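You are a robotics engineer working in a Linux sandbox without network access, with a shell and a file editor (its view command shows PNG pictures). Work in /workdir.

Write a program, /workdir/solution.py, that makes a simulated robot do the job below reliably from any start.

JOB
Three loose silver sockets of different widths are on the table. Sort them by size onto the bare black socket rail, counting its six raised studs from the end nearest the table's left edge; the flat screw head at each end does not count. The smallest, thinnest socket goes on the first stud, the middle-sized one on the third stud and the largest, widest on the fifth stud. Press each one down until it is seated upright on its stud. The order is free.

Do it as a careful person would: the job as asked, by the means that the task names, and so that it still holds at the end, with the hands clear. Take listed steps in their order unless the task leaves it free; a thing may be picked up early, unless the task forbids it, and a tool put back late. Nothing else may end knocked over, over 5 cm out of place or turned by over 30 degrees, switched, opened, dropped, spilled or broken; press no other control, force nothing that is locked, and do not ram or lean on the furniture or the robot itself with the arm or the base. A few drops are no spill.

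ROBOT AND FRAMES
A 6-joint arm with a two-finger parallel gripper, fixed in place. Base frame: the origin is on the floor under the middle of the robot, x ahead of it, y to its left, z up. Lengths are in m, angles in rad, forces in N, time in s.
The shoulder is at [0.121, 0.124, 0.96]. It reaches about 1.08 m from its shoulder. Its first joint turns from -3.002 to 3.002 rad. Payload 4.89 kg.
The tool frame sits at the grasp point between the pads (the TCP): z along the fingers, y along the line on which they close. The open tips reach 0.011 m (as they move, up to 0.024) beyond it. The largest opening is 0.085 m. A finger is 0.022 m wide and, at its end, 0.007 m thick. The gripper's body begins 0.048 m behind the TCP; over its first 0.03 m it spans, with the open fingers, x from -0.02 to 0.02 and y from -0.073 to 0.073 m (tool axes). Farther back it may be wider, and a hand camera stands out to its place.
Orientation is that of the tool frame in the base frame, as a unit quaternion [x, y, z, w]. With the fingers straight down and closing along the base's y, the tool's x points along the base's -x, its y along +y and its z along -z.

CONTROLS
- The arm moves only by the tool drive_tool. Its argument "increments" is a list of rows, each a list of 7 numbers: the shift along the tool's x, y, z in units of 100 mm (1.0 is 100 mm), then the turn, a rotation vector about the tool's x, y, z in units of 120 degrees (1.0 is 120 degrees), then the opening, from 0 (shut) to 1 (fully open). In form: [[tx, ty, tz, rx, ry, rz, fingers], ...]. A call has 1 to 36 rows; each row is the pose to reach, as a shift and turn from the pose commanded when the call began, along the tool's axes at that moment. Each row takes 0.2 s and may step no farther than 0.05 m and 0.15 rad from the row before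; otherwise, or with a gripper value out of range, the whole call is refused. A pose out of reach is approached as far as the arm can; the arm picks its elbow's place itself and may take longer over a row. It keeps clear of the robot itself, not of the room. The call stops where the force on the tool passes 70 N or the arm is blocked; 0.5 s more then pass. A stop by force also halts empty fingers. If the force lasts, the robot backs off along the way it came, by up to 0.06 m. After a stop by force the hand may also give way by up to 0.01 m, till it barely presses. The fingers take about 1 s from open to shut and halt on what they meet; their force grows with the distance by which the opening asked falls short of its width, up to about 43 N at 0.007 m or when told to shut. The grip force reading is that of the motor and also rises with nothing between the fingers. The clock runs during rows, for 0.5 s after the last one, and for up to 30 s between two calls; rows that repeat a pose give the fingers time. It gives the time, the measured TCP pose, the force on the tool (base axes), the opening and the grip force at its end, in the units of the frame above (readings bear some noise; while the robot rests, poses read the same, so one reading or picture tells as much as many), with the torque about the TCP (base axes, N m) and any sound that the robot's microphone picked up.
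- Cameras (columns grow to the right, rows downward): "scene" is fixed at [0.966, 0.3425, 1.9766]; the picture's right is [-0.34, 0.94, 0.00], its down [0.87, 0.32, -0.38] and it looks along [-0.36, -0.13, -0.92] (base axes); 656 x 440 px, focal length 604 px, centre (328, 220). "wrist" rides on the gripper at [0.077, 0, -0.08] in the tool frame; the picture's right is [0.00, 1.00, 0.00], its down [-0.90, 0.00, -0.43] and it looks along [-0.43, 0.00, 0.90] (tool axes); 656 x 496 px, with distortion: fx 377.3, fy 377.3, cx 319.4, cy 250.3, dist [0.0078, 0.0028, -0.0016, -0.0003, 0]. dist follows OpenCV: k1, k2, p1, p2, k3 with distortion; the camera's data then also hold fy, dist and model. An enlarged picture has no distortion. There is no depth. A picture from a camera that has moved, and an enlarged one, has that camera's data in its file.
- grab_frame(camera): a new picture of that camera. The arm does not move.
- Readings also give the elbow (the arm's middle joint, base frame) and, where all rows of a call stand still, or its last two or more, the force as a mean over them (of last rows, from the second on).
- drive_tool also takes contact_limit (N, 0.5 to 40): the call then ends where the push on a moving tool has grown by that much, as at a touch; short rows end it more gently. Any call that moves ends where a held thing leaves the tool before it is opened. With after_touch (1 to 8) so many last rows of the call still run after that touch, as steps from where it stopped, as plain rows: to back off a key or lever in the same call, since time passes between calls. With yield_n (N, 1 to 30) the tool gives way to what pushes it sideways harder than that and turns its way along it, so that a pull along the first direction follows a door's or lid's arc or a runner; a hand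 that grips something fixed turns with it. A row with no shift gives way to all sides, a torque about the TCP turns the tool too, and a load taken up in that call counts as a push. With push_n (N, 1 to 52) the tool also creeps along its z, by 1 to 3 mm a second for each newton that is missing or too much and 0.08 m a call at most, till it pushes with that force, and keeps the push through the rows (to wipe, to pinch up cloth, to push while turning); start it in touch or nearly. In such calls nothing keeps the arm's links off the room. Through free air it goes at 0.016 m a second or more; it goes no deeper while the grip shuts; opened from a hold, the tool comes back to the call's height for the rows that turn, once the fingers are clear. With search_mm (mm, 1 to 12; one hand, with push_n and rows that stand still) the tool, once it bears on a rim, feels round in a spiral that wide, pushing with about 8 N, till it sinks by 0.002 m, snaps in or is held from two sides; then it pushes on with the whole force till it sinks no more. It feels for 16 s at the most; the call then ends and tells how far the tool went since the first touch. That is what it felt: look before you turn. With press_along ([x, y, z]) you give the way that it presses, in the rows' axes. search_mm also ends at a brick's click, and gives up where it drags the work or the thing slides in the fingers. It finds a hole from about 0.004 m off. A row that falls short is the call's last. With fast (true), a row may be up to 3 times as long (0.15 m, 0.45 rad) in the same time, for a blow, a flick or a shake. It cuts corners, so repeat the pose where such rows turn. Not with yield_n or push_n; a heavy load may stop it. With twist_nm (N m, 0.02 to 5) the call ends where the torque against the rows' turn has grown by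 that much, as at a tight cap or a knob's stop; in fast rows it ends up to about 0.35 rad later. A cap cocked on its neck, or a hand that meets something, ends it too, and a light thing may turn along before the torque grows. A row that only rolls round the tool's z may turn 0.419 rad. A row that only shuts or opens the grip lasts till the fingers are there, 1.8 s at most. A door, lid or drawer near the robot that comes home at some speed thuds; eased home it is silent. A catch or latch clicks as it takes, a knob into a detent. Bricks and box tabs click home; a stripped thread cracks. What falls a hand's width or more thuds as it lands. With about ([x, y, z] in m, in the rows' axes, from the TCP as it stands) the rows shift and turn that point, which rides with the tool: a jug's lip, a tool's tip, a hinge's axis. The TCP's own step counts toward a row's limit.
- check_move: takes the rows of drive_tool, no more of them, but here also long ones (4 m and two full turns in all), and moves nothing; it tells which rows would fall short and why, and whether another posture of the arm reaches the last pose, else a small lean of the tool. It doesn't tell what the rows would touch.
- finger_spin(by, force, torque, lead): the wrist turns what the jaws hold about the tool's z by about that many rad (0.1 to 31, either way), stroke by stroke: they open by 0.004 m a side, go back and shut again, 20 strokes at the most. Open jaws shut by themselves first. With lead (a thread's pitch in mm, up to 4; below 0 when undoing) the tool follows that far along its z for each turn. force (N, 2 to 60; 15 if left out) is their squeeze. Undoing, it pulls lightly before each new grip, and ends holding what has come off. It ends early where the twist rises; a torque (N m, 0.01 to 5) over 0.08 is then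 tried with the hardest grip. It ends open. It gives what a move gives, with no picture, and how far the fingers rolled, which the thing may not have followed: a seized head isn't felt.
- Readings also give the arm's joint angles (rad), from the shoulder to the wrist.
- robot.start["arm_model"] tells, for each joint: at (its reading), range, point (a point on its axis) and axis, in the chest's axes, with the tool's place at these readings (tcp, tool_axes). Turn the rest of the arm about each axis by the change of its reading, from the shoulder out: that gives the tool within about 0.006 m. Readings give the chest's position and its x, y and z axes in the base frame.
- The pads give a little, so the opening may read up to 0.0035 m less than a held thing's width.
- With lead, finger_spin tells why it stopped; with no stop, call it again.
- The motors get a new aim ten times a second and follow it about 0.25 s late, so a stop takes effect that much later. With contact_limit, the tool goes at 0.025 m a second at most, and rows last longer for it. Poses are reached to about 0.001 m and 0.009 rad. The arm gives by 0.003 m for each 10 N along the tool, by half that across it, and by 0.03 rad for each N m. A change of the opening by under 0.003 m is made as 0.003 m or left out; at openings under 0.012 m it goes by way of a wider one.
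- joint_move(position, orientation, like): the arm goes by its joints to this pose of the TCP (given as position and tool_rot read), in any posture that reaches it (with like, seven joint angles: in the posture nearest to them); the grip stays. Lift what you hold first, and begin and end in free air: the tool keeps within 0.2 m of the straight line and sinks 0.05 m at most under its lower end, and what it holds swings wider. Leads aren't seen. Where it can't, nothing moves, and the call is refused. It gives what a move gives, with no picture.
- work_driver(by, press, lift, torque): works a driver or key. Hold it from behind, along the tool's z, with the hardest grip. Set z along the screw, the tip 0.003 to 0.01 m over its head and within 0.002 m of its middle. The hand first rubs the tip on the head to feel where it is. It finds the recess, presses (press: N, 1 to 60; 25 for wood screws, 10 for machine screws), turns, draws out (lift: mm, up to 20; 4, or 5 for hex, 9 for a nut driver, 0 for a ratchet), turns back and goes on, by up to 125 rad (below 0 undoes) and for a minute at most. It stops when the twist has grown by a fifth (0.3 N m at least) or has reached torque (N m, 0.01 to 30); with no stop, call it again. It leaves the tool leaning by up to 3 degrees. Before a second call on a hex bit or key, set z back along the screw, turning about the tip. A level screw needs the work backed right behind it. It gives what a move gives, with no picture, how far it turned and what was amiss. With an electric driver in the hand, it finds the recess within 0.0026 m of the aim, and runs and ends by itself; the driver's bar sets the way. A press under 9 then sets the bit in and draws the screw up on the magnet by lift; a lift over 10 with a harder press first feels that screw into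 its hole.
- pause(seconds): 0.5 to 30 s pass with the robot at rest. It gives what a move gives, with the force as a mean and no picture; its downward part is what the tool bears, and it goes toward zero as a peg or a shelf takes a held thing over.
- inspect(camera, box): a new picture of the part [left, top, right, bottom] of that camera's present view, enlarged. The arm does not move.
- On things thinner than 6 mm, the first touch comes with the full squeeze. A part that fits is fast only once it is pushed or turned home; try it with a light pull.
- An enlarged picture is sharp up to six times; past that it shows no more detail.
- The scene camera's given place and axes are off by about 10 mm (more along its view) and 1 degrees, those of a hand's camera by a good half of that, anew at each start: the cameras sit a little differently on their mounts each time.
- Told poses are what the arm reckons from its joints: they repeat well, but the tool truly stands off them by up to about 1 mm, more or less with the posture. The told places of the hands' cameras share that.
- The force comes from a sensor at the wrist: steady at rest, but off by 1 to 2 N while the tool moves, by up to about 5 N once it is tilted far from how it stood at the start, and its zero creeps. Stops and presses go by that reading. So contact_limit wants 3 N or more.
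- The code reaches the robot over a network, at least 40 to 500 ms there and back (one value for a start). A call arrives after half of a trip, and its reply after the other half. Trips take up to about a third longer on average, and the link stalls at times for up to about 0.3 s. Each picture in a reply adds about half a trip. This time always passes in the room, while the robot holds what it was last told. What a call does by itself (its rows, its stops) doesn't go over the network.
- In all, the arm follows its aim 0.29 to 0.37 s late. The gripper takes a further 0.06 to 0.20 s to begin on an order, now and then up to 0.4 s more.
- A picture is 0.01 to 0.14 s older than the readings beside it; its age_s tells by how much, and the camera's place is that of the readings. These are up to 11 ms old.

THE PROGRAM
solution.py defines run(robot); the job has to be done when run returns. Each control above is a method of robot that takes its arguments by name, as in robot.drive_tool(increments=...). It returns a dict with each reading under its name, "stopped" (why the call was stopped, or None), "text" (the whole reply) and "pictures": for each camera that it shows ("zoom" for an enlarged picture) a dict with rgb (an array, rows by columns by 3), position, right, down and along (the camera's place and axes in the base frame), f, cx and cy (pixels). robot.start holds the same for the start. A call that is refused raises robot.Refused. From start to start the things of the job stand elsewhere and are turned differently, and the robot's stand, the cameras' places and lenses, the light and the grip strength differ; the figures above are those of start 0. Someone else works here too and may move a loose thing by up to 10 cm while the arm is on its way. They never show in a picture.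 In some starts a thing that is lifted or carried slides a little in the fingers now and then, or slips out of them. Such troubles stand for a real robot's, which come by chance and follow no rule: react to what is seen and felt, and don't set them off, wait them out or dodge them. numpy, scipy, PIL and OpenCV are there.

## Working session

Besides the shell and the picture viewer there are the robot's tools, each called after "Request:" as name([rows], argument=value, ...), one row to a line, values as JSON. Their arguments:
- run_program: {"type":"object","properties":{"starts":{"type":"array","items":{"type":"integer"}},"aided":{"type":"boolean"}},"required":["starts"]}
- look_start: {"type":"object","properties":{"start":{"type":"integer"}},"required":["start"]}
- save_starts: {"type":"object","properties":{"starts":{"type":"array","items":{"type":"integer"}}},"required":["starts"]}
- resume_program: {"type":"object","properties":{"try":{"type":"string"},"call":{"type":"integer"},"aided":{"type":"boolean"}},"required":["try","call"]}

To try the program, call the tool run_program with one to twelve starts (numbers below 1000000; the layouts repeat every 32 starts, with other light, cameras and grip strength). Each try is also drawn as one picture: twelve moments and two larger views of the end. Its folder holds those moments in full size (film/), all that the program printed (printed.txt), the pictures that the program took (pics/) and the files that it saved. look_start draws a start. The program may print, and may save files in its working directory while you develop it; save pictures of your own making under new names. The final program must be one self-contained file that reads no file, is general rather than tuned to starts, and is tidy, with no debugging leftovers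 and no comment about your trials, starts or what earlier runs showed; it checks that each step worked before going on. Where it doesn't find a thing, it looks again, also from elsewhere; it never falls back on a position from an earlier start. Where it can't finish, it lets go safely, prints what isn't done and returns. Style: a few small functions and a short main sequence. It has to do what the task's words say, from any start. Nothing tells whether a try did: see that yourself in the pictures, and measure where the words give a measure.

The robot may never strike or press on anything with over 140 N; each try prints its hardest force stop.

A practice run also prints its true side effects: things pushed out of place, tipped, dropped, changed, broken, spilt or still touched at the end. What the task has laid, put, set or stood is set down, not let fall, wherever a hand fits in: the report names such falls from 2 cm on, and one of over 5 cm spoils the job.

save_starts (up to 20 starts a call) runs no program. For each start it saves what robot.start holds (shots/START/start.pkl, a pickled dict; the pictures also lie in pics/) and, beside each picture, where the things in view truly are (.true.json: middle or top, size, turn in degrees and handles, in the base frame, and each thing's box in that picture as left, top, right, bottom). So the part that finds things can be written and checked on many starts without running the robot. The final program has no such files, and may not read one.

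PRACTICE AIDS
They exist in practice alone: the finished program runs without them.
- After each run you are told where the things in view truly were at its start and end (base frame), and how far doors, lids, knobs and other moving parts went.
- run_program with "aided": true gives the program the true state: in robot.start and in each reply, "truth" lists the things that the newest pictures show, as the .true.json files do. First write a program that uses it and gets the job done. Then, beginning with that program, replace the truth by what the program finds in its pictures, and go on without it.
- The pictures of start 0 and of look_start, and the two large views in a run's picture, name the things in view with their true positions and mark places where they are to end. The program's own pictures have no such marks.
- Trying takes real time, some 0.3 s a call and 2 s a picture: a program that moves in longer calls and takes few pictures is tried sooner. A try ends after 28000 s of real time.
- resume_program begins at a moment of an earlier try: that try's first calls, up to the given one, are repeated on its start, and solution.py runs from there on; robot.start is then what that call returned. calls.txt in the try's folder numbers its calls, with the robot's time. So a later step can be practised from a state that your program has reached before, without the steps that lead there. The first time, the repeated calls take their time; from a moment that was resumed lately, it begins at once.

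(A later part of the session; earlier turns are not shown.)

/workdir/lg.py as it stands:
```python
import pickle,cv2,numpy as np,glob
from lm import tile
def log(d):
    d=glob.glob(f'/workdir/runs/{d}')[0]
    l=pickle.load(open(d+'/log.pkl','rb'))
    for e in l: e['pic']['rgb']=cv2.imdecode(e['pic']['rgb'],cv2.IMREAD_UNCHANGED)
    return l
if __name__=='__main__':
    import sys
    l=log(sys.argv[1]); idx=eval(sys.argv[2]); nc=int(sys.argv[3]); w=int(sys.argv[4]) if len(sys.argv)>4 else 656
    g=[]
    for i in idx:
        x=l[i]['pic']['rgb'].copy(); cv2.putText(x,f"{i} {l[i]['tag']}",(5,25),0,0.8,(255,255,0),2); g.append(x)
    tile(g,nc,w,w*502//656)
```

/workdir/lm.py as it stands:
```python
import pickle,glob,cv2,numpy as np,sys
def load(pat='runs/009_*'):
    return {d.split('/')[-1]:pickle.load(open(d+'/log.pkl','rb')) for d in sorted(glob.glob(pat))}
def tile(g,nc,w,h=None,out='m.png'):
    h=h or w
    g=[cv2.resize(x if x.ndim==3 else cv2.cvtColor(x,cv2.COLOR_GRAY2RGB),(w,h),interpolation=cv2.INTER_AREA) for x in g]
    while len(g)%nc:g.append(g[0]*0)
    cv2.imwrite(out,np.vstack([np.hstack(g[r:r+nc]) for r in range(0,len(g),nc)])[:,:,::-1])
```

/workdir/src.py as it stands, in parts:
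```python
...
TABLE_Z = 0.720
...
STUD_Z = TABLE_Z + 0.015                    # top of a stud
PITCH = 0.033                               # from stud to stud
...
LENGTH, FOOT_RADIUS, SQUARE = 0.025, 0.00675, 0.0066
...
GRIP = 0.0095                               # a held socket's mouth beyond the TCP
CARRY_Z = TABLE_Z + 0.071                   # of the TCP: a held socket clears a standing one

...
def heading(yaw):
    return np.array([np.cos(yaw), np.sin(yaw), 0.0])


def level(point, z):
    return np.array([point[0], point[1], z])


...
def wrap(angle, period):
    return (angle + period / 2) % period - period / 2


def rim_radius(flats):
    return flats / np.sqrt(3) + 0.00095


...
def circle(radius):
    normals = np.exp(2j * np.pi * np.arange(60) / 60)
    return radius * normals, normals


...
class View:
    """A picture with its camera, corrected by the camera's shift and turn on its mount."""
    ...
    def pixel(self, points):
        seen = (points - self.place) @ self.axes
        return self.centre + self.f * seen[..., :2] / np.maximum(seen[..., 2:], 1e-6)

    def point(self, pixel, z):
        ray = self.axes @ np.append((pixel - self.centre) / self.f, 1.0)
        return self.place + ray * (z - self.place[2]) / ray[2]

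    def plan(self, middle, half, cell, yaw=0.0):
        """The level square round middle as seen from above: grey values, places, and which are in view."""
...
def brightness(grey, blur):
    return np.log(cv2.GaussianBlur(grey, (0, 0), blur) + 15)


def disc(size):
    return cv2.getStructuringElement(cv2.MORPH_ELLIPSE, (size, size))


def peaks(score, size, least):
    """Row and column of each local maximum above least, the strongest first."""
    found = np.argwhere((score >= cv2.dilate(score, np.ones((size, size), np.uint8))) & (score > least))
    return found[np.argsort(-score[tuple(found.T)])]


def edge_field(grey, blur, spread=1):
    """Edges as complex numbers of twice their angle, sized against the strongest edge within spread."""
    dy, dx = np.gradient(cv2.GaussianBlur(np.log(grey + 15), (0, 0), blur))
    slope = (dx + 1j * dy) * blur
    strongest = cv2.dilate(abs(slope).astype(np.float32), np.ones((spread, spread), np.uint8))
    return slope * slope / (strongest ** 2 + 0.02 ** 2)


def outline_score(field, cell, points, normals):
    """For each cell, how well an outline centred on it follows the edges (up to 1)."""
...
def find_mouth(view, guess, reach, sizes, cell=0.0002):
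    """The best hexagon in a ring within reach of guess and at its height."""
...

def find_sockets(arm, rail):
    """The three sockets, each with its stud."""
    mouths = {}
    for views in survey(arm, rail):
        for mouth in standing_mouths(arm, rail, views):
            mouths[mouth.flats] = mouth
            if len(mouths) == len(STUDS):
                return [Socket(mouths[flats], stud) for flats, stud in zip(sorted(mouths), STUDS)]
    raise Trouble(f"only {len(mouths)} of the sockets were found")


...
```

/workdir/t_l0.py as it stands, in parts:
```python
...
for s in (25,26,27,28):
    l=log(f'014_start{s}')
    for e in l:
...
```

View /workdir/m.png

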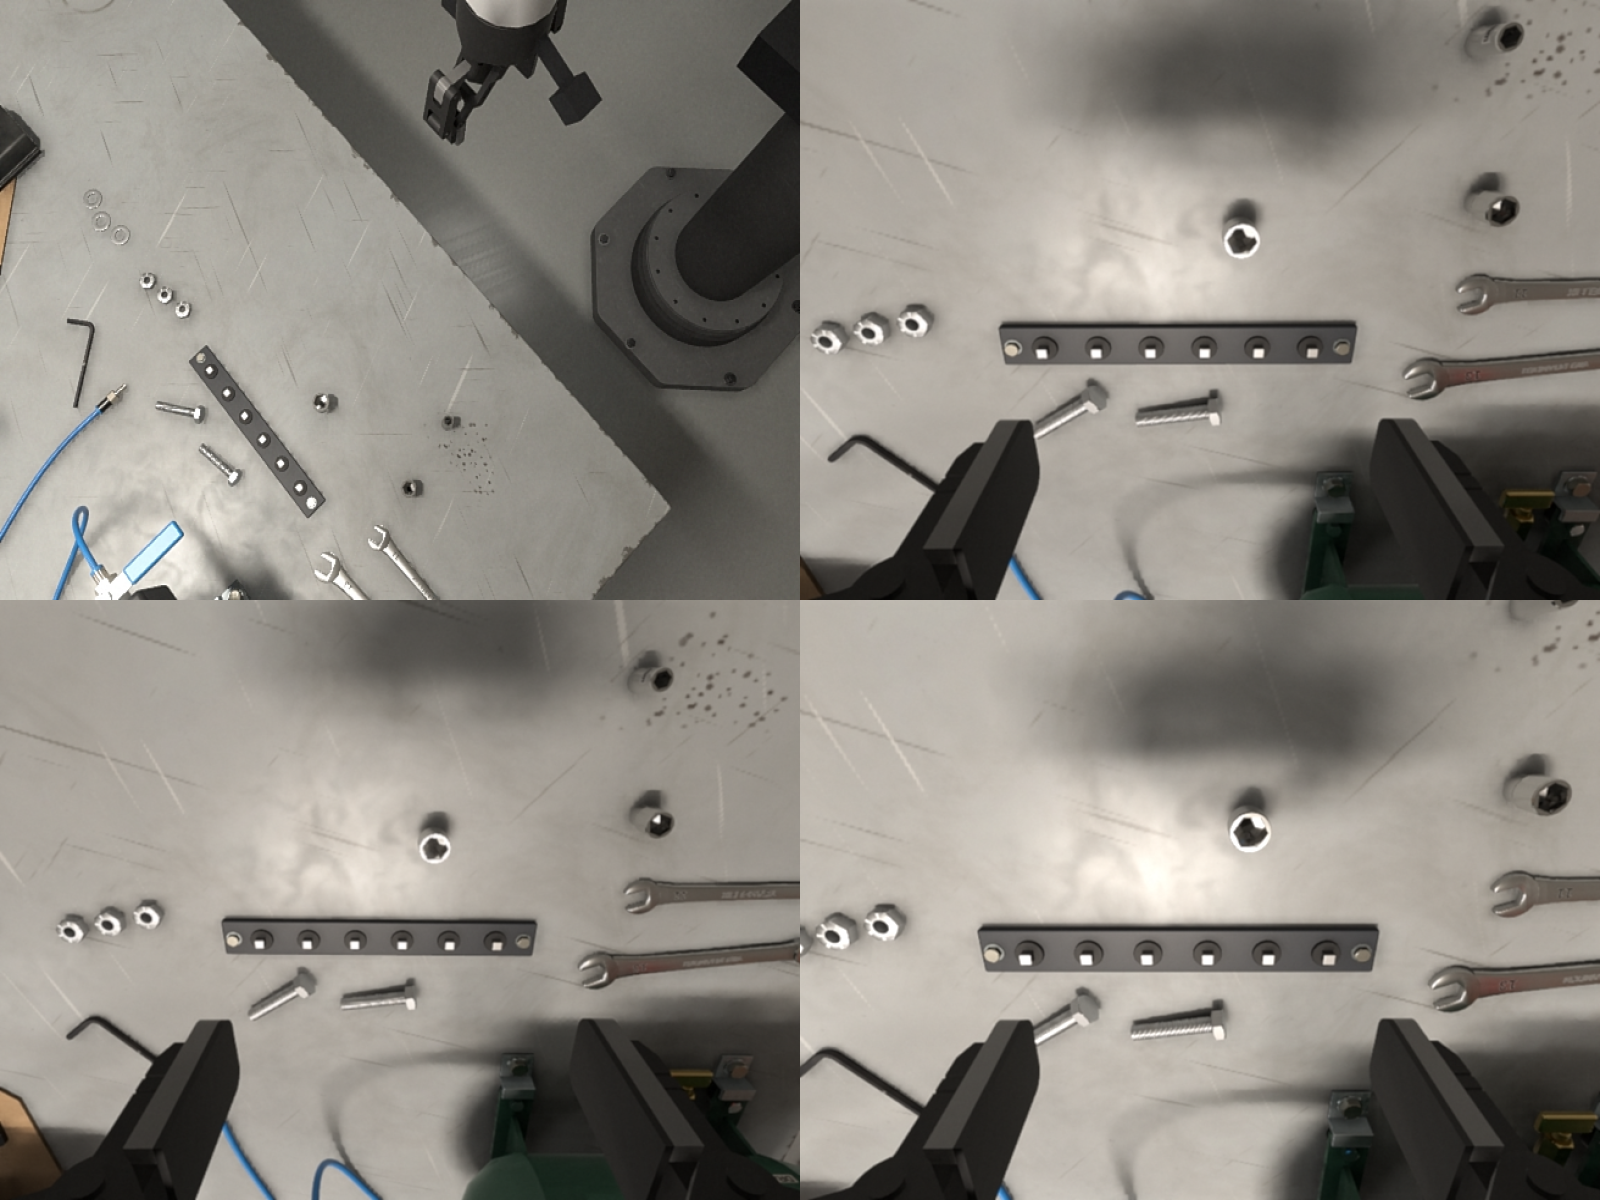

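```bash
cd /workdir && cat t_row.py; cat > t_r2.py <<'EOF'
from lg import *
import src as S
l=log('015_start1003'); g=[]
for e in l:
    v=S.View(e['pic'],e['mount']); mid=np.array([0.2537,0.839,0.735])
    grey, places, inside = v.plan(mid, 0.16, 0.001)
    light = S.brightness(grey, 1.0)
    spot = cv2.GaussianBlur(light - cv2.morphologyEx(light, cv2.MORPH_OPEN, S.disc(13)), (0, 0), 2.0) * inside
    pk=S.peaks(spot,11,0.15); print(len(pk),[(tuple(p),round(float(spot[tuple(p)]),2)) for p in pk.tolist() if 170<p[0]<195])
    r=[p for p in pk if 170<p[0]<195][0][0]
    print(np.round(spot[r-1:r+2,60:260:3].max(0),2))
    g+=[grey.astype(np.uint8),np.clip(spot*250,0,255).astype(np.uint8)]
tile(g,2,640,640)
EOF
python3 t_r2.py
```

```text
from src import *
from lg import *
import lm,json
np.set_printoptions(suppress=True,linewidth=220,precision=2)
def rows(view,middle,half,mid):
    cell=0.001
    grey, places, inside = view.plan(middle, half, cell)
    light = brightness(grey, 1.0)
    spot = cv2.GaussianBlur(light - cv2.morphologyEx(light, cv2.MORPH_OPEN, disc(13)), (0, 0), 2.0) * inside
    spots, spot = peaks(spot, 11, 0.15)[:600], cv2.dilate(spot, np.ones((3, 3), np.uint8))
    read=lambda image,cells: image[tuple(np.clip(np.rint(cells).astype(int), 0, len(image) - 1).T)]
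    T=np.zeros(3);F=np.zeros(3)
    for first in spots:
        for last in spots[abs(np.linalg.norm(spots - first, axis=1) * cell / (5 * PITCH) - 1) < 0.09]:
            line, side = np.linspace(first, last, 11), (last - first)[::-1] * [1, -1] * 0.022 / (5 * PITCH)
            beside = min(np.median(read(light, line + side)), np.median(read(light, line - side)))
            s=read(spot, line[::2]); gaps=read(light, line[1::2]); gs=read(spot,line[1::2])
            sc=[min(s.min()-gs.max(),3*(beside-gaps.mean())), min(s.min()-np.ptp(gaps)/2,3*(beside-gaps.mean())), min(s.min()-gs.mean(),3*(beside-gaps.mean()))]
            c=(places[tuple(first)]+places[tuple(last)])/2
            if np.linalg.norm(c-mid)<(0.04 if half>0.5 else 0.015): T=np.maximum(T,sc)
            else: F=np.maximum(F,sc)
    return T,F
def mid(i):
    t=json.load(open(f'shots/{i}/pics/000_scene.true.json'))['things']
    s=[np.array(x['centre']) for x in t if x['name']=='socket stud']; return level(s[0]+(s[2]-s[0])*2.5/4,STUD_Z)
R=[]
for i in range(32):
    v=View(pickle.load(open(f'shots/{i}/start.pkl','rb'))['pictures']['scene']); R.append(rows(v,v.point(v.centre,STUD_Z),0.7,mid(i)))
R=np.array(R); print('scene true low',np.sort(R[:,0],0)[:3].T,'false high',np.sort(R[:,1],0)[-3:].T,'margin',(R[:,0]-R[:,1]).min(0))
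R=[]
for n,l in lm.load().items():
    i=int(n.split('start')[1]); R.append(rows(View([e for e in l if e['tag']=='calib'][0]['pic']),mid(i),0.16,mid(i)))
for i in (6,7): R.append(rows(View(log(f'010_start{i}')[0]['pic']),mid(i),0.16,mid(i)))
R=np.array(R); print(R[:,0].T,R[:,1].T)
30 [((194, 119), 0.73), ((194, 86), 0.69), ((194, 152), 0.66), ((194, 219), 0.64), ((194, 186), 0.61), ((192, 270), 0.47), ((179, 247), 0.4), ((179, 215), 0.39), ((179, 183), 0.38), ((191, 69), 0.37), ((179, 152), 0.37), ((173, 320), 0.35), ((179, 123), 0.34), ((179, 92), 0.32)]
[0.01 0.09 0.27 0.32 0.2  0.06 0.02 0.19 0.57 0.65 0.29 0.04 0.   0.01
 0.01 0.02 0.03 0.03 0.18 0.6  0.7  0.33 0.04 0.   0.01 0.02 0.03 0.03
 0.02 0.14 0.51 0.65 0.33 0.05 0.01 0.01 0.02 0.02 0.02 0.01 0.1  0.43
 0.61 0.34 0.06 0.02 0.03 0.03 0.02 0.02 0.01 0.08 0.41 0.64 0.39 0.09
 0.03 0.03 0.03 0.02 0.   0.01 0.06 0.34 0.65 0.48 0.12]
33 [((194, 86), 0.71), ((193, 271), 0.45), ((180, 247), 0.39), ((192, 68), 0.38), ((180, 183), 0.38), ((180, 215), 0.37), ((179, 151), 0.34), ((179, 123), 0.31), ((179, 91), 0.31), ((173, 320), 0.27)]
[0.02 0.14 0.31 0.35 0.21 0.05 0.02 0.2  0.6  0.67 0.31 0.04 0.   0.01
 0.02 0.03 0.03 0.03 0.17 0.58 0.69 0.32 0.04 0.   0.01 0.02 0.02 0.02
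 0.02 0.14 0.51 0.63 0.31 0.05 0.01 0.01 0.02 0.02 0.01 0.01 0.1  0.44
 0.61 0.34 0.06 0.02 0.02 0.02 0.02 0.01 0.01 0.08 0.41 0.63 0.38 0.08
 0.03 0.03 0.03 0.01 0.01 0.01 0.06 0.36 0.65 0.46 0.11]
31 [((194, 119), 0.69), ((194, 85), 0.67), ((194, 252), 0.64), ((194, 152), 0.6), ((194, 219), 0.59), ((194, 185), 0.57), ((192, 270), 0.45), ((173, 320), 0.45), ((179, 246), 0.43), ((179, 213), 0.41), ((179, 181), 0.4), ((191, 69), 0.36), ((178, 150), 0.36), ((178, 123), 0.36), ((178, 91), 0.35)]
[0.01 0.09 0.24 0.28 0.17 0.05 0.03 0.25 0.62 0.6  0.22 0.02 0.   0.01
 0.02 0.03 0.03 0.03 0.22 0.61 0.64 0.25 0.03 0.   0.01 0.02 0.03 0.03
 0.02 0.16 0.5  0.56 0.24 0.03 0.01 0.01 0.02 0.02 0.02 0.01 0.12 0.44
 0.55 0.27 0.04 0.02 0.02 0.02 0.01 0.   0.01 0.09 0.41 0.59 0.33 0.07
 0.03 0.03 0.02 0.01 0.   0.01 0.08 0.38 0.64 0.43 0.1 ]
```

```bash
cd /workdir && cat > t_row2.py <<'EOF'
from src import *
from lg import *
import lm,json,glob,os
np.set_printoptions(suppress=True,linewidth=220,precision=2)
OFF=(0.022,0.026,0.03,0.034)
def rows(view,middle,half,mid):
    cell=0.001
    grey, places, inside = view.plan(middle, half, cell)
    light = brightness(grey, 1.0)
    spot = cv2.GaussianBlur(light - cv2.morphologyEx(light, cv2.MORPH_OPEN, disc(13)), (0, 0), 2.0) * inside
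    spots, spot = peaks(spot, 11, 0.15)[:600], cv2.dilate(spot, np.ones((3, 3), np.uint8))
    read=lambda image,cells: image[tuple(np.clip(np.rint(cells).astype(int), 0, len(image) - 1).T)]
    T=np.zeros(4);F=np.zeros(4)
    for first in spots:
        for last in spots[abs(np.linalg.norm(spots - first, axis=1) * cell / (5 * PITCH) - 1) < 0.09]:
            line = np.linspace(first, last, 11)
            a=read(spot, line[::2]).min()-read(spot,line[1::2]).max()
            if a<=0: continue
            sc=[]
            for o in OFF:
                side=(last - first)[::-1] * [1, -1] * o / (5 * PITCH)
                beside = min(np.median(read(light, line + side)), np.median(read(light, line - side)))
                sc.append(min(a,3*(beside-read(light, line[1::2]).mean())))
            c=(places[tuple(first)]+places[tuple(last)])/2
            if np.linalg.norm(c-mid)<(0.05 if half>0.5 else 0.02): T=np.maximum(T,sc)
            else: F=np.maximum(F,sc)
    return T,F
def mid(i):
    t=json.load(open(f'shots/{i%32}/pics/000_scene.true.json'))['things']
    s=[np.array(x['centre']) for x in t if x['name']=='socket stud']; return level(s[0]+(s[2]-s[0])*2.5/4,STUD_Z)
R=[];ids=sorted(int(x) for x in os.listdir('shots'))
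for i in ids:
    v=View(pickle.load(open(f'shots/{i}/start.pkl','rb'))['pictures']['scene']); R.append(rows(v,v.point(v.centre,STUD_Z),0.7,mid(i)))
R=np.array(R); print(len(R),'scene true low\n',np.sort(R[:,0],0)[:6].T,'false high\n',np.sort(R[:,1],0)[-3:].T,'margin',(R[:,0]-R[:,1]).min(0),[ids[k] for k in np.argsort(R[:,0,2])[:6]])
R=[]
for d in sorted(glob.glob('runs/01[01235-9]_*')):
    i=int(d.split('start')[1])
    try: e=log(d[5:])[0]
    except: continue
    if e['tag']=='measure_rail': R.append(rows(View(e['pic']),mid(i),0.16,mid(i)))
R=np.array(R); print(len(R),'hand true low\n',np.sort(R[:,0],0)[:6].T,'false high\n',np.sort(R[:,1],0)[-3:].T)
EOF
time python3 t_row2.py
```

```text
32 scene true low
 [[0.41 0.5  0.52 0.54 0.55 0.55]
 [0.41 0.5  0.52 0.54 0.55 0.55]
 [0.41 0.5  0.52 0.54 0.55 0.55]
 [0.41 0.5  0.52 0.54 0.55 0.55]] false high
 [[0.03 0.06 0.13]
 [0.03 0.06 0.13]
 [0.03 0.06 0.13]
 [0.03 0.06 0.13]] margin [0.41 0.41 0.41 0.41] [7, 24, 8, 25, 15, 11]
28 hand true low
 [[0.04 0.41 0.42 0.43 0.43 0.43]
 [0.41 0.42 0.43 0.43 0.43 0.44]
 [0.41 0.42 0.43 0.43 0.43 0.44]
 [0.41 0.42 0.43 0.43 0.43 0.44]] false high
 [[0.08 0.08 0.11]
 [0.17 0.17 0.21]
 [0.17 0.17 0.21]
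 [0.17 0.17 0.21]]
real	0m12.795s
user	0m12.122s
sys	0m1.096s
```

Request:
save_starts(starts=[100000,100001,100002,100003,100004,100005,100006,100007,100008,100009,100010,100011,100012,100013,100014,100015,100016,100017,100018,100019])

```text
shots/100000: start.pkl, pics/000_scene.true.json, pics/000_wrist.true.json
shots/100001: start.pkl, pics/000_scene.true.json, pics/000_wrist.true.json
shots/100002: start.pkl, pics/000_scene.true.json, pics/000_wrist.true.json
shots/100003: start.pkl, pics/000_scene.true.json, pics/000_wrist.true.json
shots/100004: start.pkl, pics/000_scene.true.json, pics/000_wrist.true.json
shots/100005: start.pkl, pics/000_scene.true.json, pics/000_wrist.true.json
shots/100006: start.pkl, pics/000_scene.true.json, pics/000_wrist.true.json
shots/100007: start.pkl, pics/000_scene.true.json, pics/000_wrist.true.json
shots/100008: start.pkl, pics/000_scene.true.json, pics/000_wrist.true.json
shots/100009: start.pkl, pics/000_scene.true.json, pics/000_wrist.true.json
shots/100010: start.pkl, pics/000_scene.true.json, pics/000_wrist.true.json
shots/100011: start.pkl, pics/000_scene.true.json, pics/000_wrist.true.json
shots/100012: start.pkl, pics/000_scene.true.json, pics/000_wrist.true.json
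shots/100013: start.pkl, pics/000_scene.true.json, pics/000_wrist.true.json
shots/100014: start.pkl, pics/000_scene.true.json, pics/000_wrist.true.json
shots/100015: start.pkl, pics/000_scene.true.json, pics/000_wrist.true.json
shots/100016: start.pkl, pics/000_scene.true.json, pics/000_wrist.true.json
shots/100017: start.pkl, pics/000_scene.true.json, pics/000_wrist.true.json
shots/100018: start.pkl, pics/000_scene.true.json, pics/000_wrist.true.json
shots/100019: start.pkl, pics/000_scene.true.json, pics/000_wrist.true.json
```

Request:
save_starts(starts=[100020,100021,100022,100023,100024,100025,100026,100027,100028,100029,100030,100031,100039,100071,100103,100135,100056,100088,100120,100152])

```text
shots/100020: start.pkl, pics/000_scene.true.json, pics/000_wrist.true.json
shots/100021: start.pkl, pics/000_scene.true.json, pics/000_wrist.true.json
shots/100022: start.pkl, pics/000_scene.true.json, pics/000_wrist.true.json
shots/100023: start.pkl, pics/000_scene.true.json, pics/000_wrist.true.json
shots/100024: start.pkl, pics/000_scene.true.json, pics/000_wrist.true.json
shots/100025: start.pkl, pics/000_scene.true.json, pics/000_wrist.true.json
shots/100026: start.pkl, pics/000_scene.true.json, pics/000_wrist.true.json
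shots/100027: start.pkl, pics/000_scene.true.json, pics/000_wrist.true.json
shots/100028: start.pkl, pics/000_scene.true.json, pics/000_wrist.true.json
shots/100029: start.pkl, pics/000_scene.true.json, pics/000_wrist.true.json
shots/100030: start.pkl, pics/000_scene.true.json, pics/000_wrist.true.json
shots/100031: start.pkl, pics/000_scene.true.json, pics/000_wrist.true.json
shots/100039: start.pkl, pics/000_scene.true.json, pics/000_wrist.true.json
shots/100071: start.pkl, pics/000_scene.true.json, pics/000_wrist.true.json
shots/100103: start.pkl, pics/000_scene.true.json, pics/000_wrist.true.json
shots/100135: start.pkl, pics/000_scene.true.json, pics/000_wrist.true.json
shots/100056: start.pkl, pics/000_scene.true.json, pics/000_wrist.true.json
shots/100088: start.pkl, pics/000_scene.true.json, pics/000_wrist.true.json
shots/100120: start.pkl, pics/000_scene.true.json, pics/000_wrist.true.json
shots/100152: start.pkl, pics/000_scene.true.json, pics/000_wrist.true.json
```

Request:
save_starts(starts=[200000,200001,200002,200003,200004,200005,200006,200007,200008,200009,200010,200011,200012,200013,200014,200015,200016,200017,200018,200019])

```text
shots/200000: start.pkl, pics/000_scene.true.json, pics/000_wrist.true.json
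shots/200001: start.pkl, pics/000_scene.true.json, pics/000_wrist.true.json
shots/200002: start.pkl, pics/000_scene.true.json, pics/000_wrist.true.json
shots/200003: start.pkl, pics/000_scene.true.json, pics/000_wrist.true.json
shots/200004: start.pkl, pics/000_scene.true.json, pics/000_wrist.true.json
shots/200005: start.pkl, pics/000_scene.true.json, pics/000_wrist.true.json
shots/200006: start.pkl, pics/000_scene.true.json, pics/000_wrist.true.json
shots/200007: start.pkl, pics/000_scene.true.json, pics/000_wrist.true.json
shots/200008: start.pkl, pics/000_scene.true.json, pics/000_wrist.true.json
shots/200009: start.pkl, pics/000_scene.true.json, pics/000_wrist.true.json
shots/200010: start.pkl, pics/000_scene.true.json, pics/000_wrist.true.json
shots/200011: start.pkl, pics/000_scene.true.json, pics/000_wrist.true.json
shots/200012: start.pkl, pics/000_scene.true.json, pics/000_wrist.true.json
shots/200013: start.pkl, pics/000_scene.true.json, pics/000_wrist.true.json
shots/200014: start.pkl, pics/000_scene.true.json, pics/000_wrist.true.json
shots/200015: start.pkl, pics/000_scene.true.json, pics/000_wrist.true.json
shots/200016: start.pkl, pics/000_scene.true.json, pics/000_wrist.true.json
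shots/200017: start.pkl, pics/000_scene.true.json, pics/000_wrist.true.json
shots/200018: start.pkl, pics/000_scene.true.json, pics/000_wrist.true.json
shots/200019: start.pkl, pics/000_scene.true.json, pics/000_wrist.true.json
```

Request:
save_starts(starts=[200020,200021,200022,200023,200024,200025,200026,200027,200028,200029,200030,200031,200040,200072,200104,200136,200057,200089,200121,200153])

```text
shots/200020: start.pkl, pics/000_scene.true.json, pics/000_wrist.true.json
shots/200021: start.pkl, pics/000_scene.true.json, pics/000_wrist.true.json
shots/200022: start.pkl, pics/000_scene.true.json, pics/000_wrist.true.json
shots/200023: start.pkl, pics/000_scene.true.json, pics/000_wrist.true.json
shots/200024: start.pkl, pics/000_scene.true.json, pics/000_wrist.true.json
shots/200025: start.pkl, pics/000_scene.true.json, pics/000_wrist.true.json
shots/200026: start.pkl, pics/000_scene.true.json, pics/000_wrist.true.json
shots/200027: start.pkl, pics/000_scene.true.json, pics/000_wrist.true.json
shots/200028: start.pkl, pics/000_scene.true.json, pics/000_wrist.true.json
shots/200029: start.pkl, pics/000_scene.true.json, pics/000_wrist.true.json
shots/200030: start.pkl, pics/000_scene.true.json, pics/000_wrist.true.json
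shots/200031: start.pkl, pics/000_scene.true.json, pics/000_wrist.true.json
shots/200040: start.pkl, pics/000_scene.true.json, pics/000_wrist.true.json
shots/200072: start.pkl, pics/000_scene.true.json, pics/000_wrist.true.json
shots/200104: start.pkl, pics/000_scene.true.json, pics/000_wrist.true.json
shots/200136: start.pkl, pics/000_scene.true.json, pics/000_wrist.true.json
shots/200057: start.pkl, pics/000_scene.true.json, pics/000_wrist.true.json
shots/200089: start.pkl, pics/000_scene.true.json, pics/000_wrist.true.json
shots/200121: start.pkl, pics/000_scene.true.json, pics/000_wrist.true.json
shots/200153: start.pkl, pics/000_scene.true.json, pics/000_wrist.true.json
```

```bash
cd /workdir && sed -i 's/\* 0.022 \/ (5 \* PITCH)/* 0.03 \/ (5 * PITCH)/' src.py && grep -n "0.03 / (5" src.py && time python3 t_row2.py
```

```text
191:            line, side = np.linspace(first, last, 11), (last - first)[::-1] * [1, -1] * 0.03 / (5 * PITCH)
112 scene true low
 [[0.   0.41 0.43 0.45 0.46 0.47]
 [0.   0.41 0.43 0.45 0.46 0.47]
 [0.   0.41 0.43 0.45 0.46 0.47]
 [0.   0.41 0.43 0.45 0.46 0.47]] false high
 [[0.11 0.13 0.18]
 [0.11 0.13 0.18]
 [0.11 0.13 0.18]
 [0.11 0.13 0.18]] margin [-0.11 -0.11 -0.11 -0.11] [100002, 7, 200012, 200025, 100012, 200024]
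28 hand true low
 [[0.04 0.41 0.42 0.43 0.43 0.43]
 [0.41 0.42 0.43 0.43 0.43 0.44]
 [0.41 0.42 0.43 0.43 0.43 0.44]
 [0.41 0.42 0.43 0.43 0.43 0.44]] false high
 [[0.08 0.08 0.11]
 [0.17 0.17 0.21]
 [0.17 0.17 0.21]
 [0.17 0.17 0.21]]
real	0m24.771s
user	0m23.421s
sys	0m2.438s
```

View /workdir/shots/100002/pics/000_scene.png

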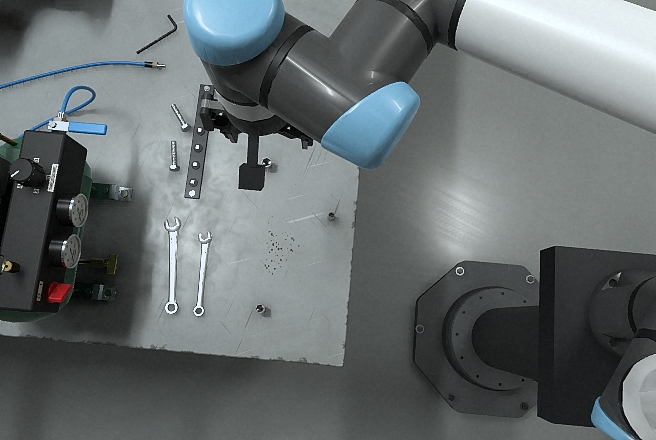

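```bash
cd /workdir && cat > t_ly.py <<'EOF'
from src import *
from lg import *
import glob,sys
from multiprocessing import Pool
def find_lying(view, guess, reach, flats, cell=0.0003, sh=False):
    grey, places, inside = view.plan(guess, reach + 0.02, cell)
    field, within = edge_field(grey, 1.0) * inside, np.linalg.norm(places - guess, axis=2) <= reach
    ray, wide = (guess - view.place) / (guess - view.place)[2], rim_radius(flats) + 0.0004
    arc, fits = np.linspace(0.4, np.pi - 0.4, 20)[:, None], []
    for yaw in np.radians(np.arange(0, 360, 5)):
        axis = heading(yaw)
        side = np.cross(axis, ray) / np.linalg.norm(np.cross(axis, ray))
        top = np.cross(axis, side); top*=np.sign(top[2])
        lines = []
        for end, shoulder, radius in ((-0.0125, 0.001, wide), (0.0125, 0.005, FOOT_RADIUS)):
            lines += [np.linspace(end, shoulder, 16)[:, None] * axis + sign * radius * side for sign in (1, -1)]
            lines += [end * axis + radius * (np.cos(arc) * side + np.sin(arc) * top)]
        lines = [(line - line[:, 2:] * ray) @ [1, 1j, 0] for line in lines]
        points, ways = np.concatenate(lines), np.concatenate([np.gradient(line) for line in lines])
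        score = outline_score(field, cell, points, 1j * ways / abs(ways)) * within
        peak = np.unravel_index(score.argmax(), score.shape)
        fits.append((score[peak], places[peak], yaw, points))
    return max(fits, key=lambda fit: fit[0])
FL={0.014:0.0083,0.017:0.0123,0.019:0.0143}
def pos(s):
    out=[]
    for e in log(f'014_start{s}'):
        if e['tag']=='survey': continue
        t=e['truth']; f=FL[t['size'][0]]; v=View(e['pic'],e['mount'])
        g=level(np.array(t['centre'])+[0.003,-0.004,0],TABLE_Z+max(rim_radius(f),FOOT_RADIUS))
        sc,p,yaw,pts=find_lying(v,g,0.03 if e['tag']=='far' else 0.012,f)
        im=e['pic']['rgb'].copy()
        for q in v.pixel(p+np.c_[pts.real,pts.imag,0*pts.real]): cv2.circle(im,tuple(int(x) for x in q),2,(255,0,0),-1)
        cv2.putText(im,f"{s} {e['tag']} {sc:.2f}",(5,35),0,1.2,(255,255,0),2)
        out.append((e['tag'],s,e['k'],sc,(p-t['centre'])[:2]*1e3,np.degrees(wrap(yaw-np.radians(t['yaw']),2*np.pi)),im))
    return out
def neg(d):
    out=[]
    for i,e in enumerate(log(d)):
        if e['tag']!='find_sockets' or not e['args'] or np.linalg.norm((e['args'][0]-e['p'])[:2])<0.01: continue
        v=View(e['pic'],e['mount']); g=v.point(v.pixel(e['args'][0]),TABLE_Z+0.008)
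        for f in FL.values():
            sc=find_lying(v,g,0.03,f)[0]; im=e['pic']['rgb'].copy(); cv2.putText(im,f"{d} {i} {f} {sc:.2f}",(5,35),0,1.0,(255,255,0),2)
            out.append((sc,im))
    return sorted(out,key=lambda x:-x[0])[:6]
if __name__=='__main__':
  with Pool(2) as p:
    if sys.argv[1]=='pos':
        r=sum(p.map(pos,(25,26,27,28)),[])
        for tag in('far','hover','top'):
            x=[a for a in r if a[0]==tag]; print(tag,'\n',np.round([a[3] for a in x],2),'\n',np.round([np.linalg.norm(a[4]) for a in x],1),'\n',np.round([a[5] for a in x]))
        tile([a[-1] for a in r if a[0]=='far']+[a[-1] for a in r if a[0]=='top'],6,328,251)
    else:
        r=sorted(sum(p.map(neg,[d[5:] for d in sorted(glob.glob('runs/015_*'))]),[]),key=lambda x:-x[0])
        print(np.round([x[0] for x in r],2)); tile([x[1] for x in r[:18]],6,328,251)
EOF
time OMP_NUM_THREADS=1 python3 t_ly.py pos
```

```text
far 
 [0.77 0.76 0.81 0.75 0.73 0.6  0.68 0.61 0.77 0.53 0.63 0.72] 
 [1.8 1.7 2.3 5.  1.5 1.  2.3 1.3 2.4 2.3 1.9 1.7] 
 [ 94.  90.  92.  91. -86.  91. -90.  92.  88.  90.  88. -90.]
hover 
 [0.77 0.6  0.73 0.82 0.66 0.65 0.85 0.69 0.67 0.74 0.65 0.68 0.71 0.55
 0.72 0.54 0.66 0.6  0.68 0.73 0.75 0.64 0.73 0.67] 
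 [1.7 0.9 6.2 1.2 1.7 1.  5.2 0.3 0.9 1.1 0.9 0.7 2.  1.8 1.1 0.6 6.5 1.3
 1.9 1.9 2.  2.1 2.9 3. ] 
 [ 94.  99.  90.  90.  92.  92.  91.  91. -86. -91.  91.  91. -90. -90.
  92.  87.  93.  88. -90. -90.  93.  83. -90. -90.]
top 
 [0.68 0.65 0.65 0.73 0.6  0.56 0.61 0.76 0.66 0.64 0.5  0.6 ] 
 [0.3 2.8 2.8 3.4 4.5 3.3 1.6 3.6 3.2 1.2 6.9 3.8] 
 [ 99.  90.  97.  91. -91.  86.  95.  92.  88. -90.  98. -90.]
real	0m10.296s
user	0m19.684s
sys	0m0.197s
```

View /workdir/m.png

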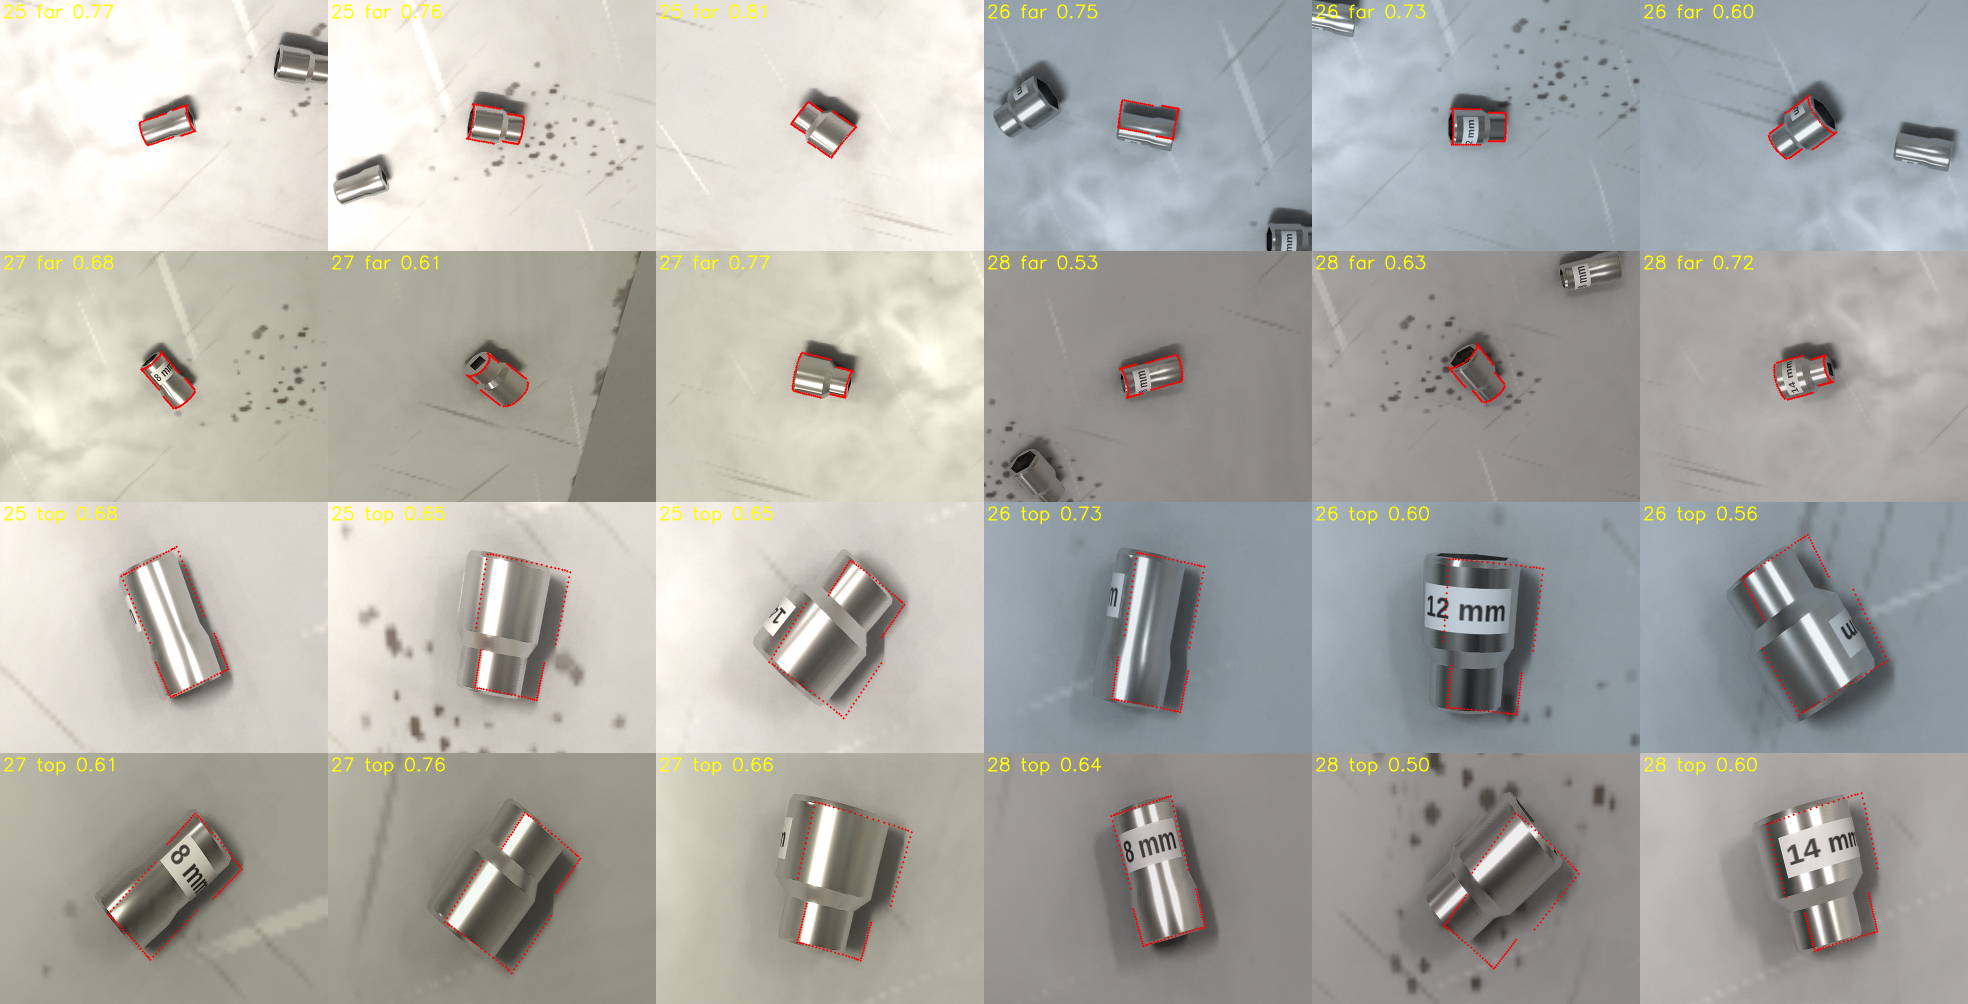

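```bash
cd /workdir && time OMP_NUM_THREADS=1 python3 t_ly.py neg
```

```text
[0.64 0.59 0.58 0.57 0.57 0.56 0.55 0.55 0.55 0.54 0.54 0.54 0.54 0.54
 0.53 0.53 0.51 0.51 0.51 0.51 0.51 0.51 0.5  0.49 0.49 0.49 0.49 0.49
 0.48 0.48 0.48 0.47 0.47 0.47 0.47 0.46 0.46 0.46 0.46 0.46 0.45 0.45]
real	1m16.055s
user	2m9.502s
sys	0m1.112s
```

View /workdir/m.png

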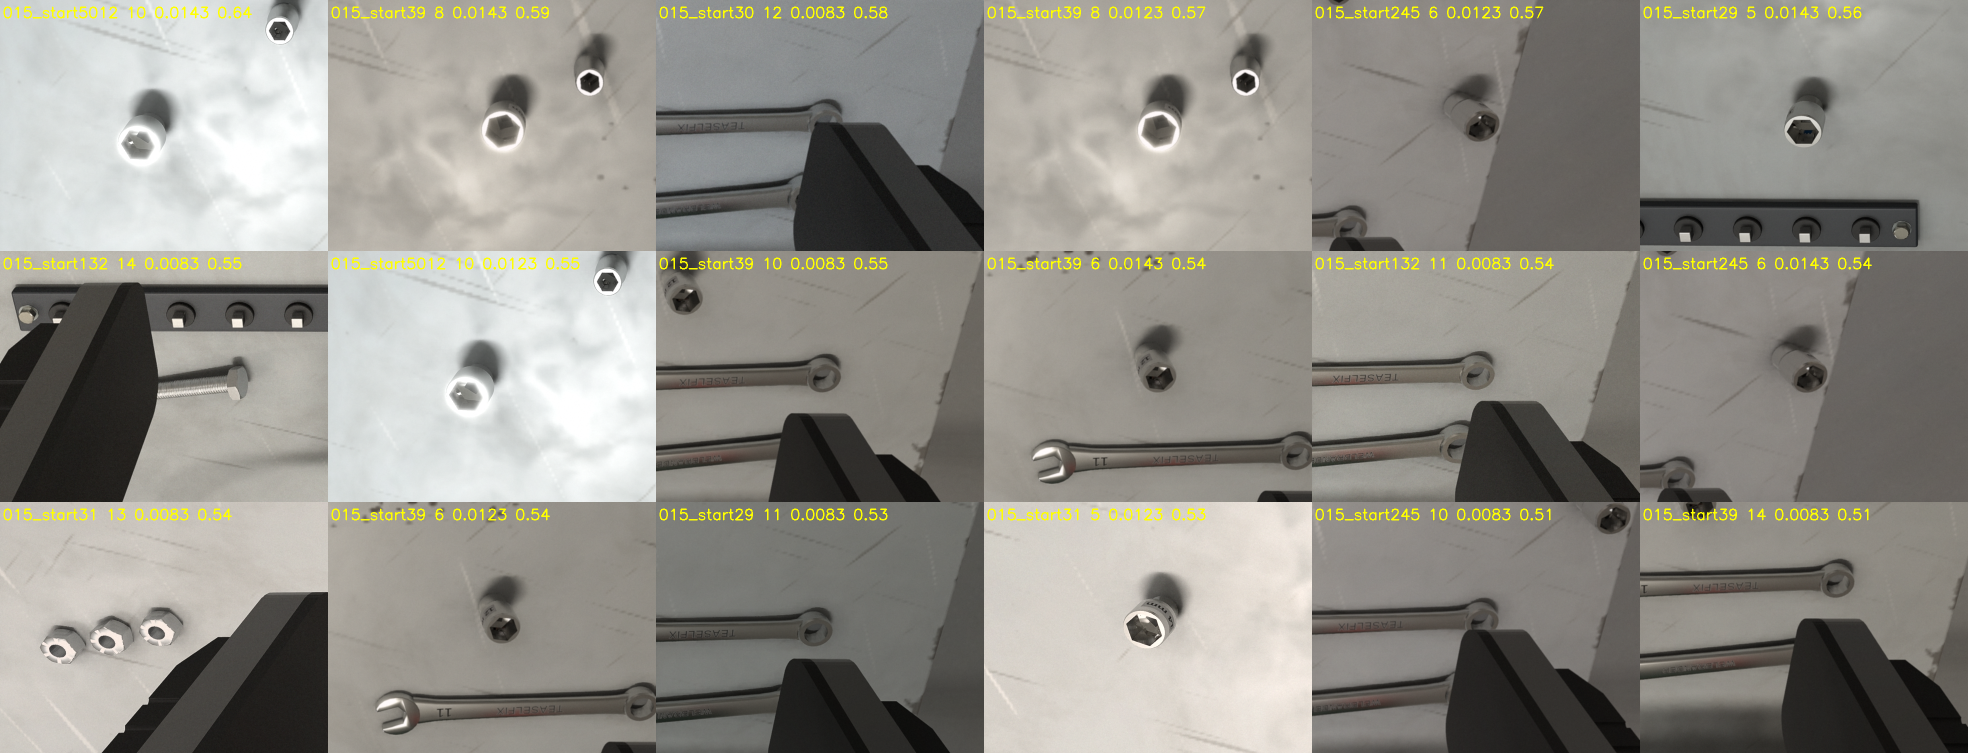

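```bash
cd /workdir && cat > t_ly2.py <<'EOF'
from src import *
from lg import *
import glob,sys
from multiprocessing import Pool
def fl(view, guess, reach, flats, cell=0.0003):
    grey, places, inside = view.plan(guess, reach + 0.02, cell)
    within = np.linalg.norm(places - guess, axis=2) <= reach
    g=np.log(grey+15)
    sharp=np.exp(g-cv2.GaussianBlur(g,(0,0),2.5)+4)-15
    fields=[edge_field(grey, 1.0) * inside, edge_field(sharp, 1.0) * inside]
    ray, wide = (guess - view.place) / (guess - view.place)[2], rim_radius(flats) + 0.0004
    arc, fits = np.linspace(0.4, np.pi - 0.4, 20)[:, None], [[] for _ in range(4)]
    for yaw in np.radians(np.arange(0, 360, 6)):
        axis = heading(yaw)
        side = np.cross(axis, ray) / np.linalg.norm(np.cross(axis, ray))
        top = np.cross(axis, side); top*=np.sign(top[2])
        lines = []
        for end, shoulder, radius in ((-0.0125, 0.001, wide), (0.0125, 0.005, FOOT_RADIUS)):
            lines += [np.linspace(end, shoulder, 16)[:, None] * axis + sign * radius * side for sign in (1, -1)]
            lines += [end * axis + radius * (np.cos(arc) * side + np.sin(arc) * top)]
        lines = [(line - line[:, 2:] * ray) @ [1, 1j, 0] for line in lines]
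        for j,field in enumerate(fields):
            parts=np.array([outline_score(field,cell,l,1j*np.gradient(l)/abs(np.gradient(l))) for l in lines])
            for k,score in enumerate((parts.mean(0), np.sqrt(np.maximum(parts,0)).mean(0)**2*0+ (parts.mean(0)+parts.min(0))/2)):
                score=score*within
                peak = np.unravel_index(score.argmax(), score.shape)
                fits[2*j+k].append((score[peak], places[peak], yaw))
    return [max(f, key=lambda fit: fit[0]) for f in fits]
FL={0.014:0.0083,0.017:0.0123,0.019:0.0143}
def pos(s):
    out=[]
    for e in log(f'014_start{s}'):
        if e['tag']=='survey': continue
        t=e['truth']; f=FL[t['size'][0]]; v=View(e['pic'],e['mount'])
        g=level(np.array(t['centre'])+[0.003,-0.004,0],TABLE_Z+max(rim_radius(f),FOOT_RADIUS))
        r=fl(v,g,0.012,f)
        out.append((e['tag'],[(sc,np.linalg.norm((p-t['centre'])[:2])*1e3,abs(np.degrees(wrap(yaw-np.radians(t['yaw'])-np.pi/2,np.pi)))) for sc,p,yaw in r]))
    return out
def neg(d):
    out=[]
    for i,e in enumerate(log(d)):
        if e['tag']!='find_sockets' or not e['args'] or np.linalg.norm((e['args'][0]-e['p'])[:2])<0.01: continue
        v=View(e['pic'],e['mount']); g=v.point(v.pixel(e['args'][0]),TABLE_Z+0.008)
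        st=find_mouth(v,e['args'][0],0.03,list(FL.values()),0.00025).score>0.55
        out.append((st,np.max([[x[0] for x in fl(v,g,0.02,f)] for f in (0.0083,0.0143)],0)))
    return out
if __name__=='__main__':
  np.set_printoptions(suppress=True,linewidth=220,precision=2)
  with Pool(2) as p:
        r=sum(p.map(pos,(25,26,27,28)),[])
        for tag in('far','hover','top'):
            x=np.array([a[1] for a in r if a[0]==tag]); print(tag); print(np.c_[np.sort(x[:,:,0],0)[:5].T,np.sort(x[:,:,1],0)[-4:].T,np.sort(x[:,:,2],0)[-2:].T])
        r=sum(p.map(neg,[d[5:] for d in sorted(glob.glob('runs/015_*'))]),[])
        for st in (True,False): print('standing',st,'\n',np.sort([a[1] for a in r if a[0]==st],0)[-5:].T)
EOF
time OMP_NUM_THREADS=1 python3 t_ly2.py
```

```text
far
[[ 0.54  0.55  0.63  0.68  0.68  2.32  2.48  2.62  4.98  4.    8.  ]
 [ 0.4   0.45  0.5   0.51  0.54  2.05  2.62  4.01  4.11 10.   15.  ]
 [ 0.46  0.49  0.51  0.52  0.53  1.8   1.86  2.    2.6   5.    8.  ]
 [ 0.36  0.36  0.36  0.37  0.41  2.32  2.4   2.48  2.75  8.   10.  ]]
hover
[[ 0.51  0.58  0.58  0.64  0.65  2.92  3.    4.9   6.46  8.    8.  ]
 [ 0.38  0.4   0.42  0.42  0.46  2.92  5.21  5.5   6.7   8.    8.  ]
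 [ 0.48  0.49  0.52  0.52  0.53  2.16  2.45  3.04  6.4   6.    8.  ]
 [ 0.37  0.4   0.4   0.4   0.42  2.16  2.73  2.92  4.64  8.   10.  ]]
top
[[0.53 0.57 0.6  0.6  0.62 3.41 3.58 4.55 6.72 6.   8.  ]
 [0.37 0.38 0.44 0.48 0.48 3.41 3.45 4.48 4.94 8.   8.  ]
 [0.4  0.42 0.44 0.47 0.47 2.82 2.94 3.11 3.33 5.   8.  ]
 [0.29 0.3  0.32 0.34 0.36 2.43 2.88 3.1  3.61 8.   9.  ]]
standing True 
 [[0.51 0.52 0.56 0.56 0.62]
 [0.34 0.34 0.34 0.35 0.4 ]
 [0.4  0.4  0.41 0.42 0.45]
 [0.22 0.24 0.25 0.26 0.26]]
standing False 
 [[0.54 0.54 0.55 0.55 0.65]
 [0.31 0.31 0.31 0.33 0.4 ]
 [0.51 0.52 0.53 0.54 0.54]
 [0.21 0.21 0.21 0.22 0.24]]
real	7m9.987s
user	12m48.649s
sys	0m0.865s
```

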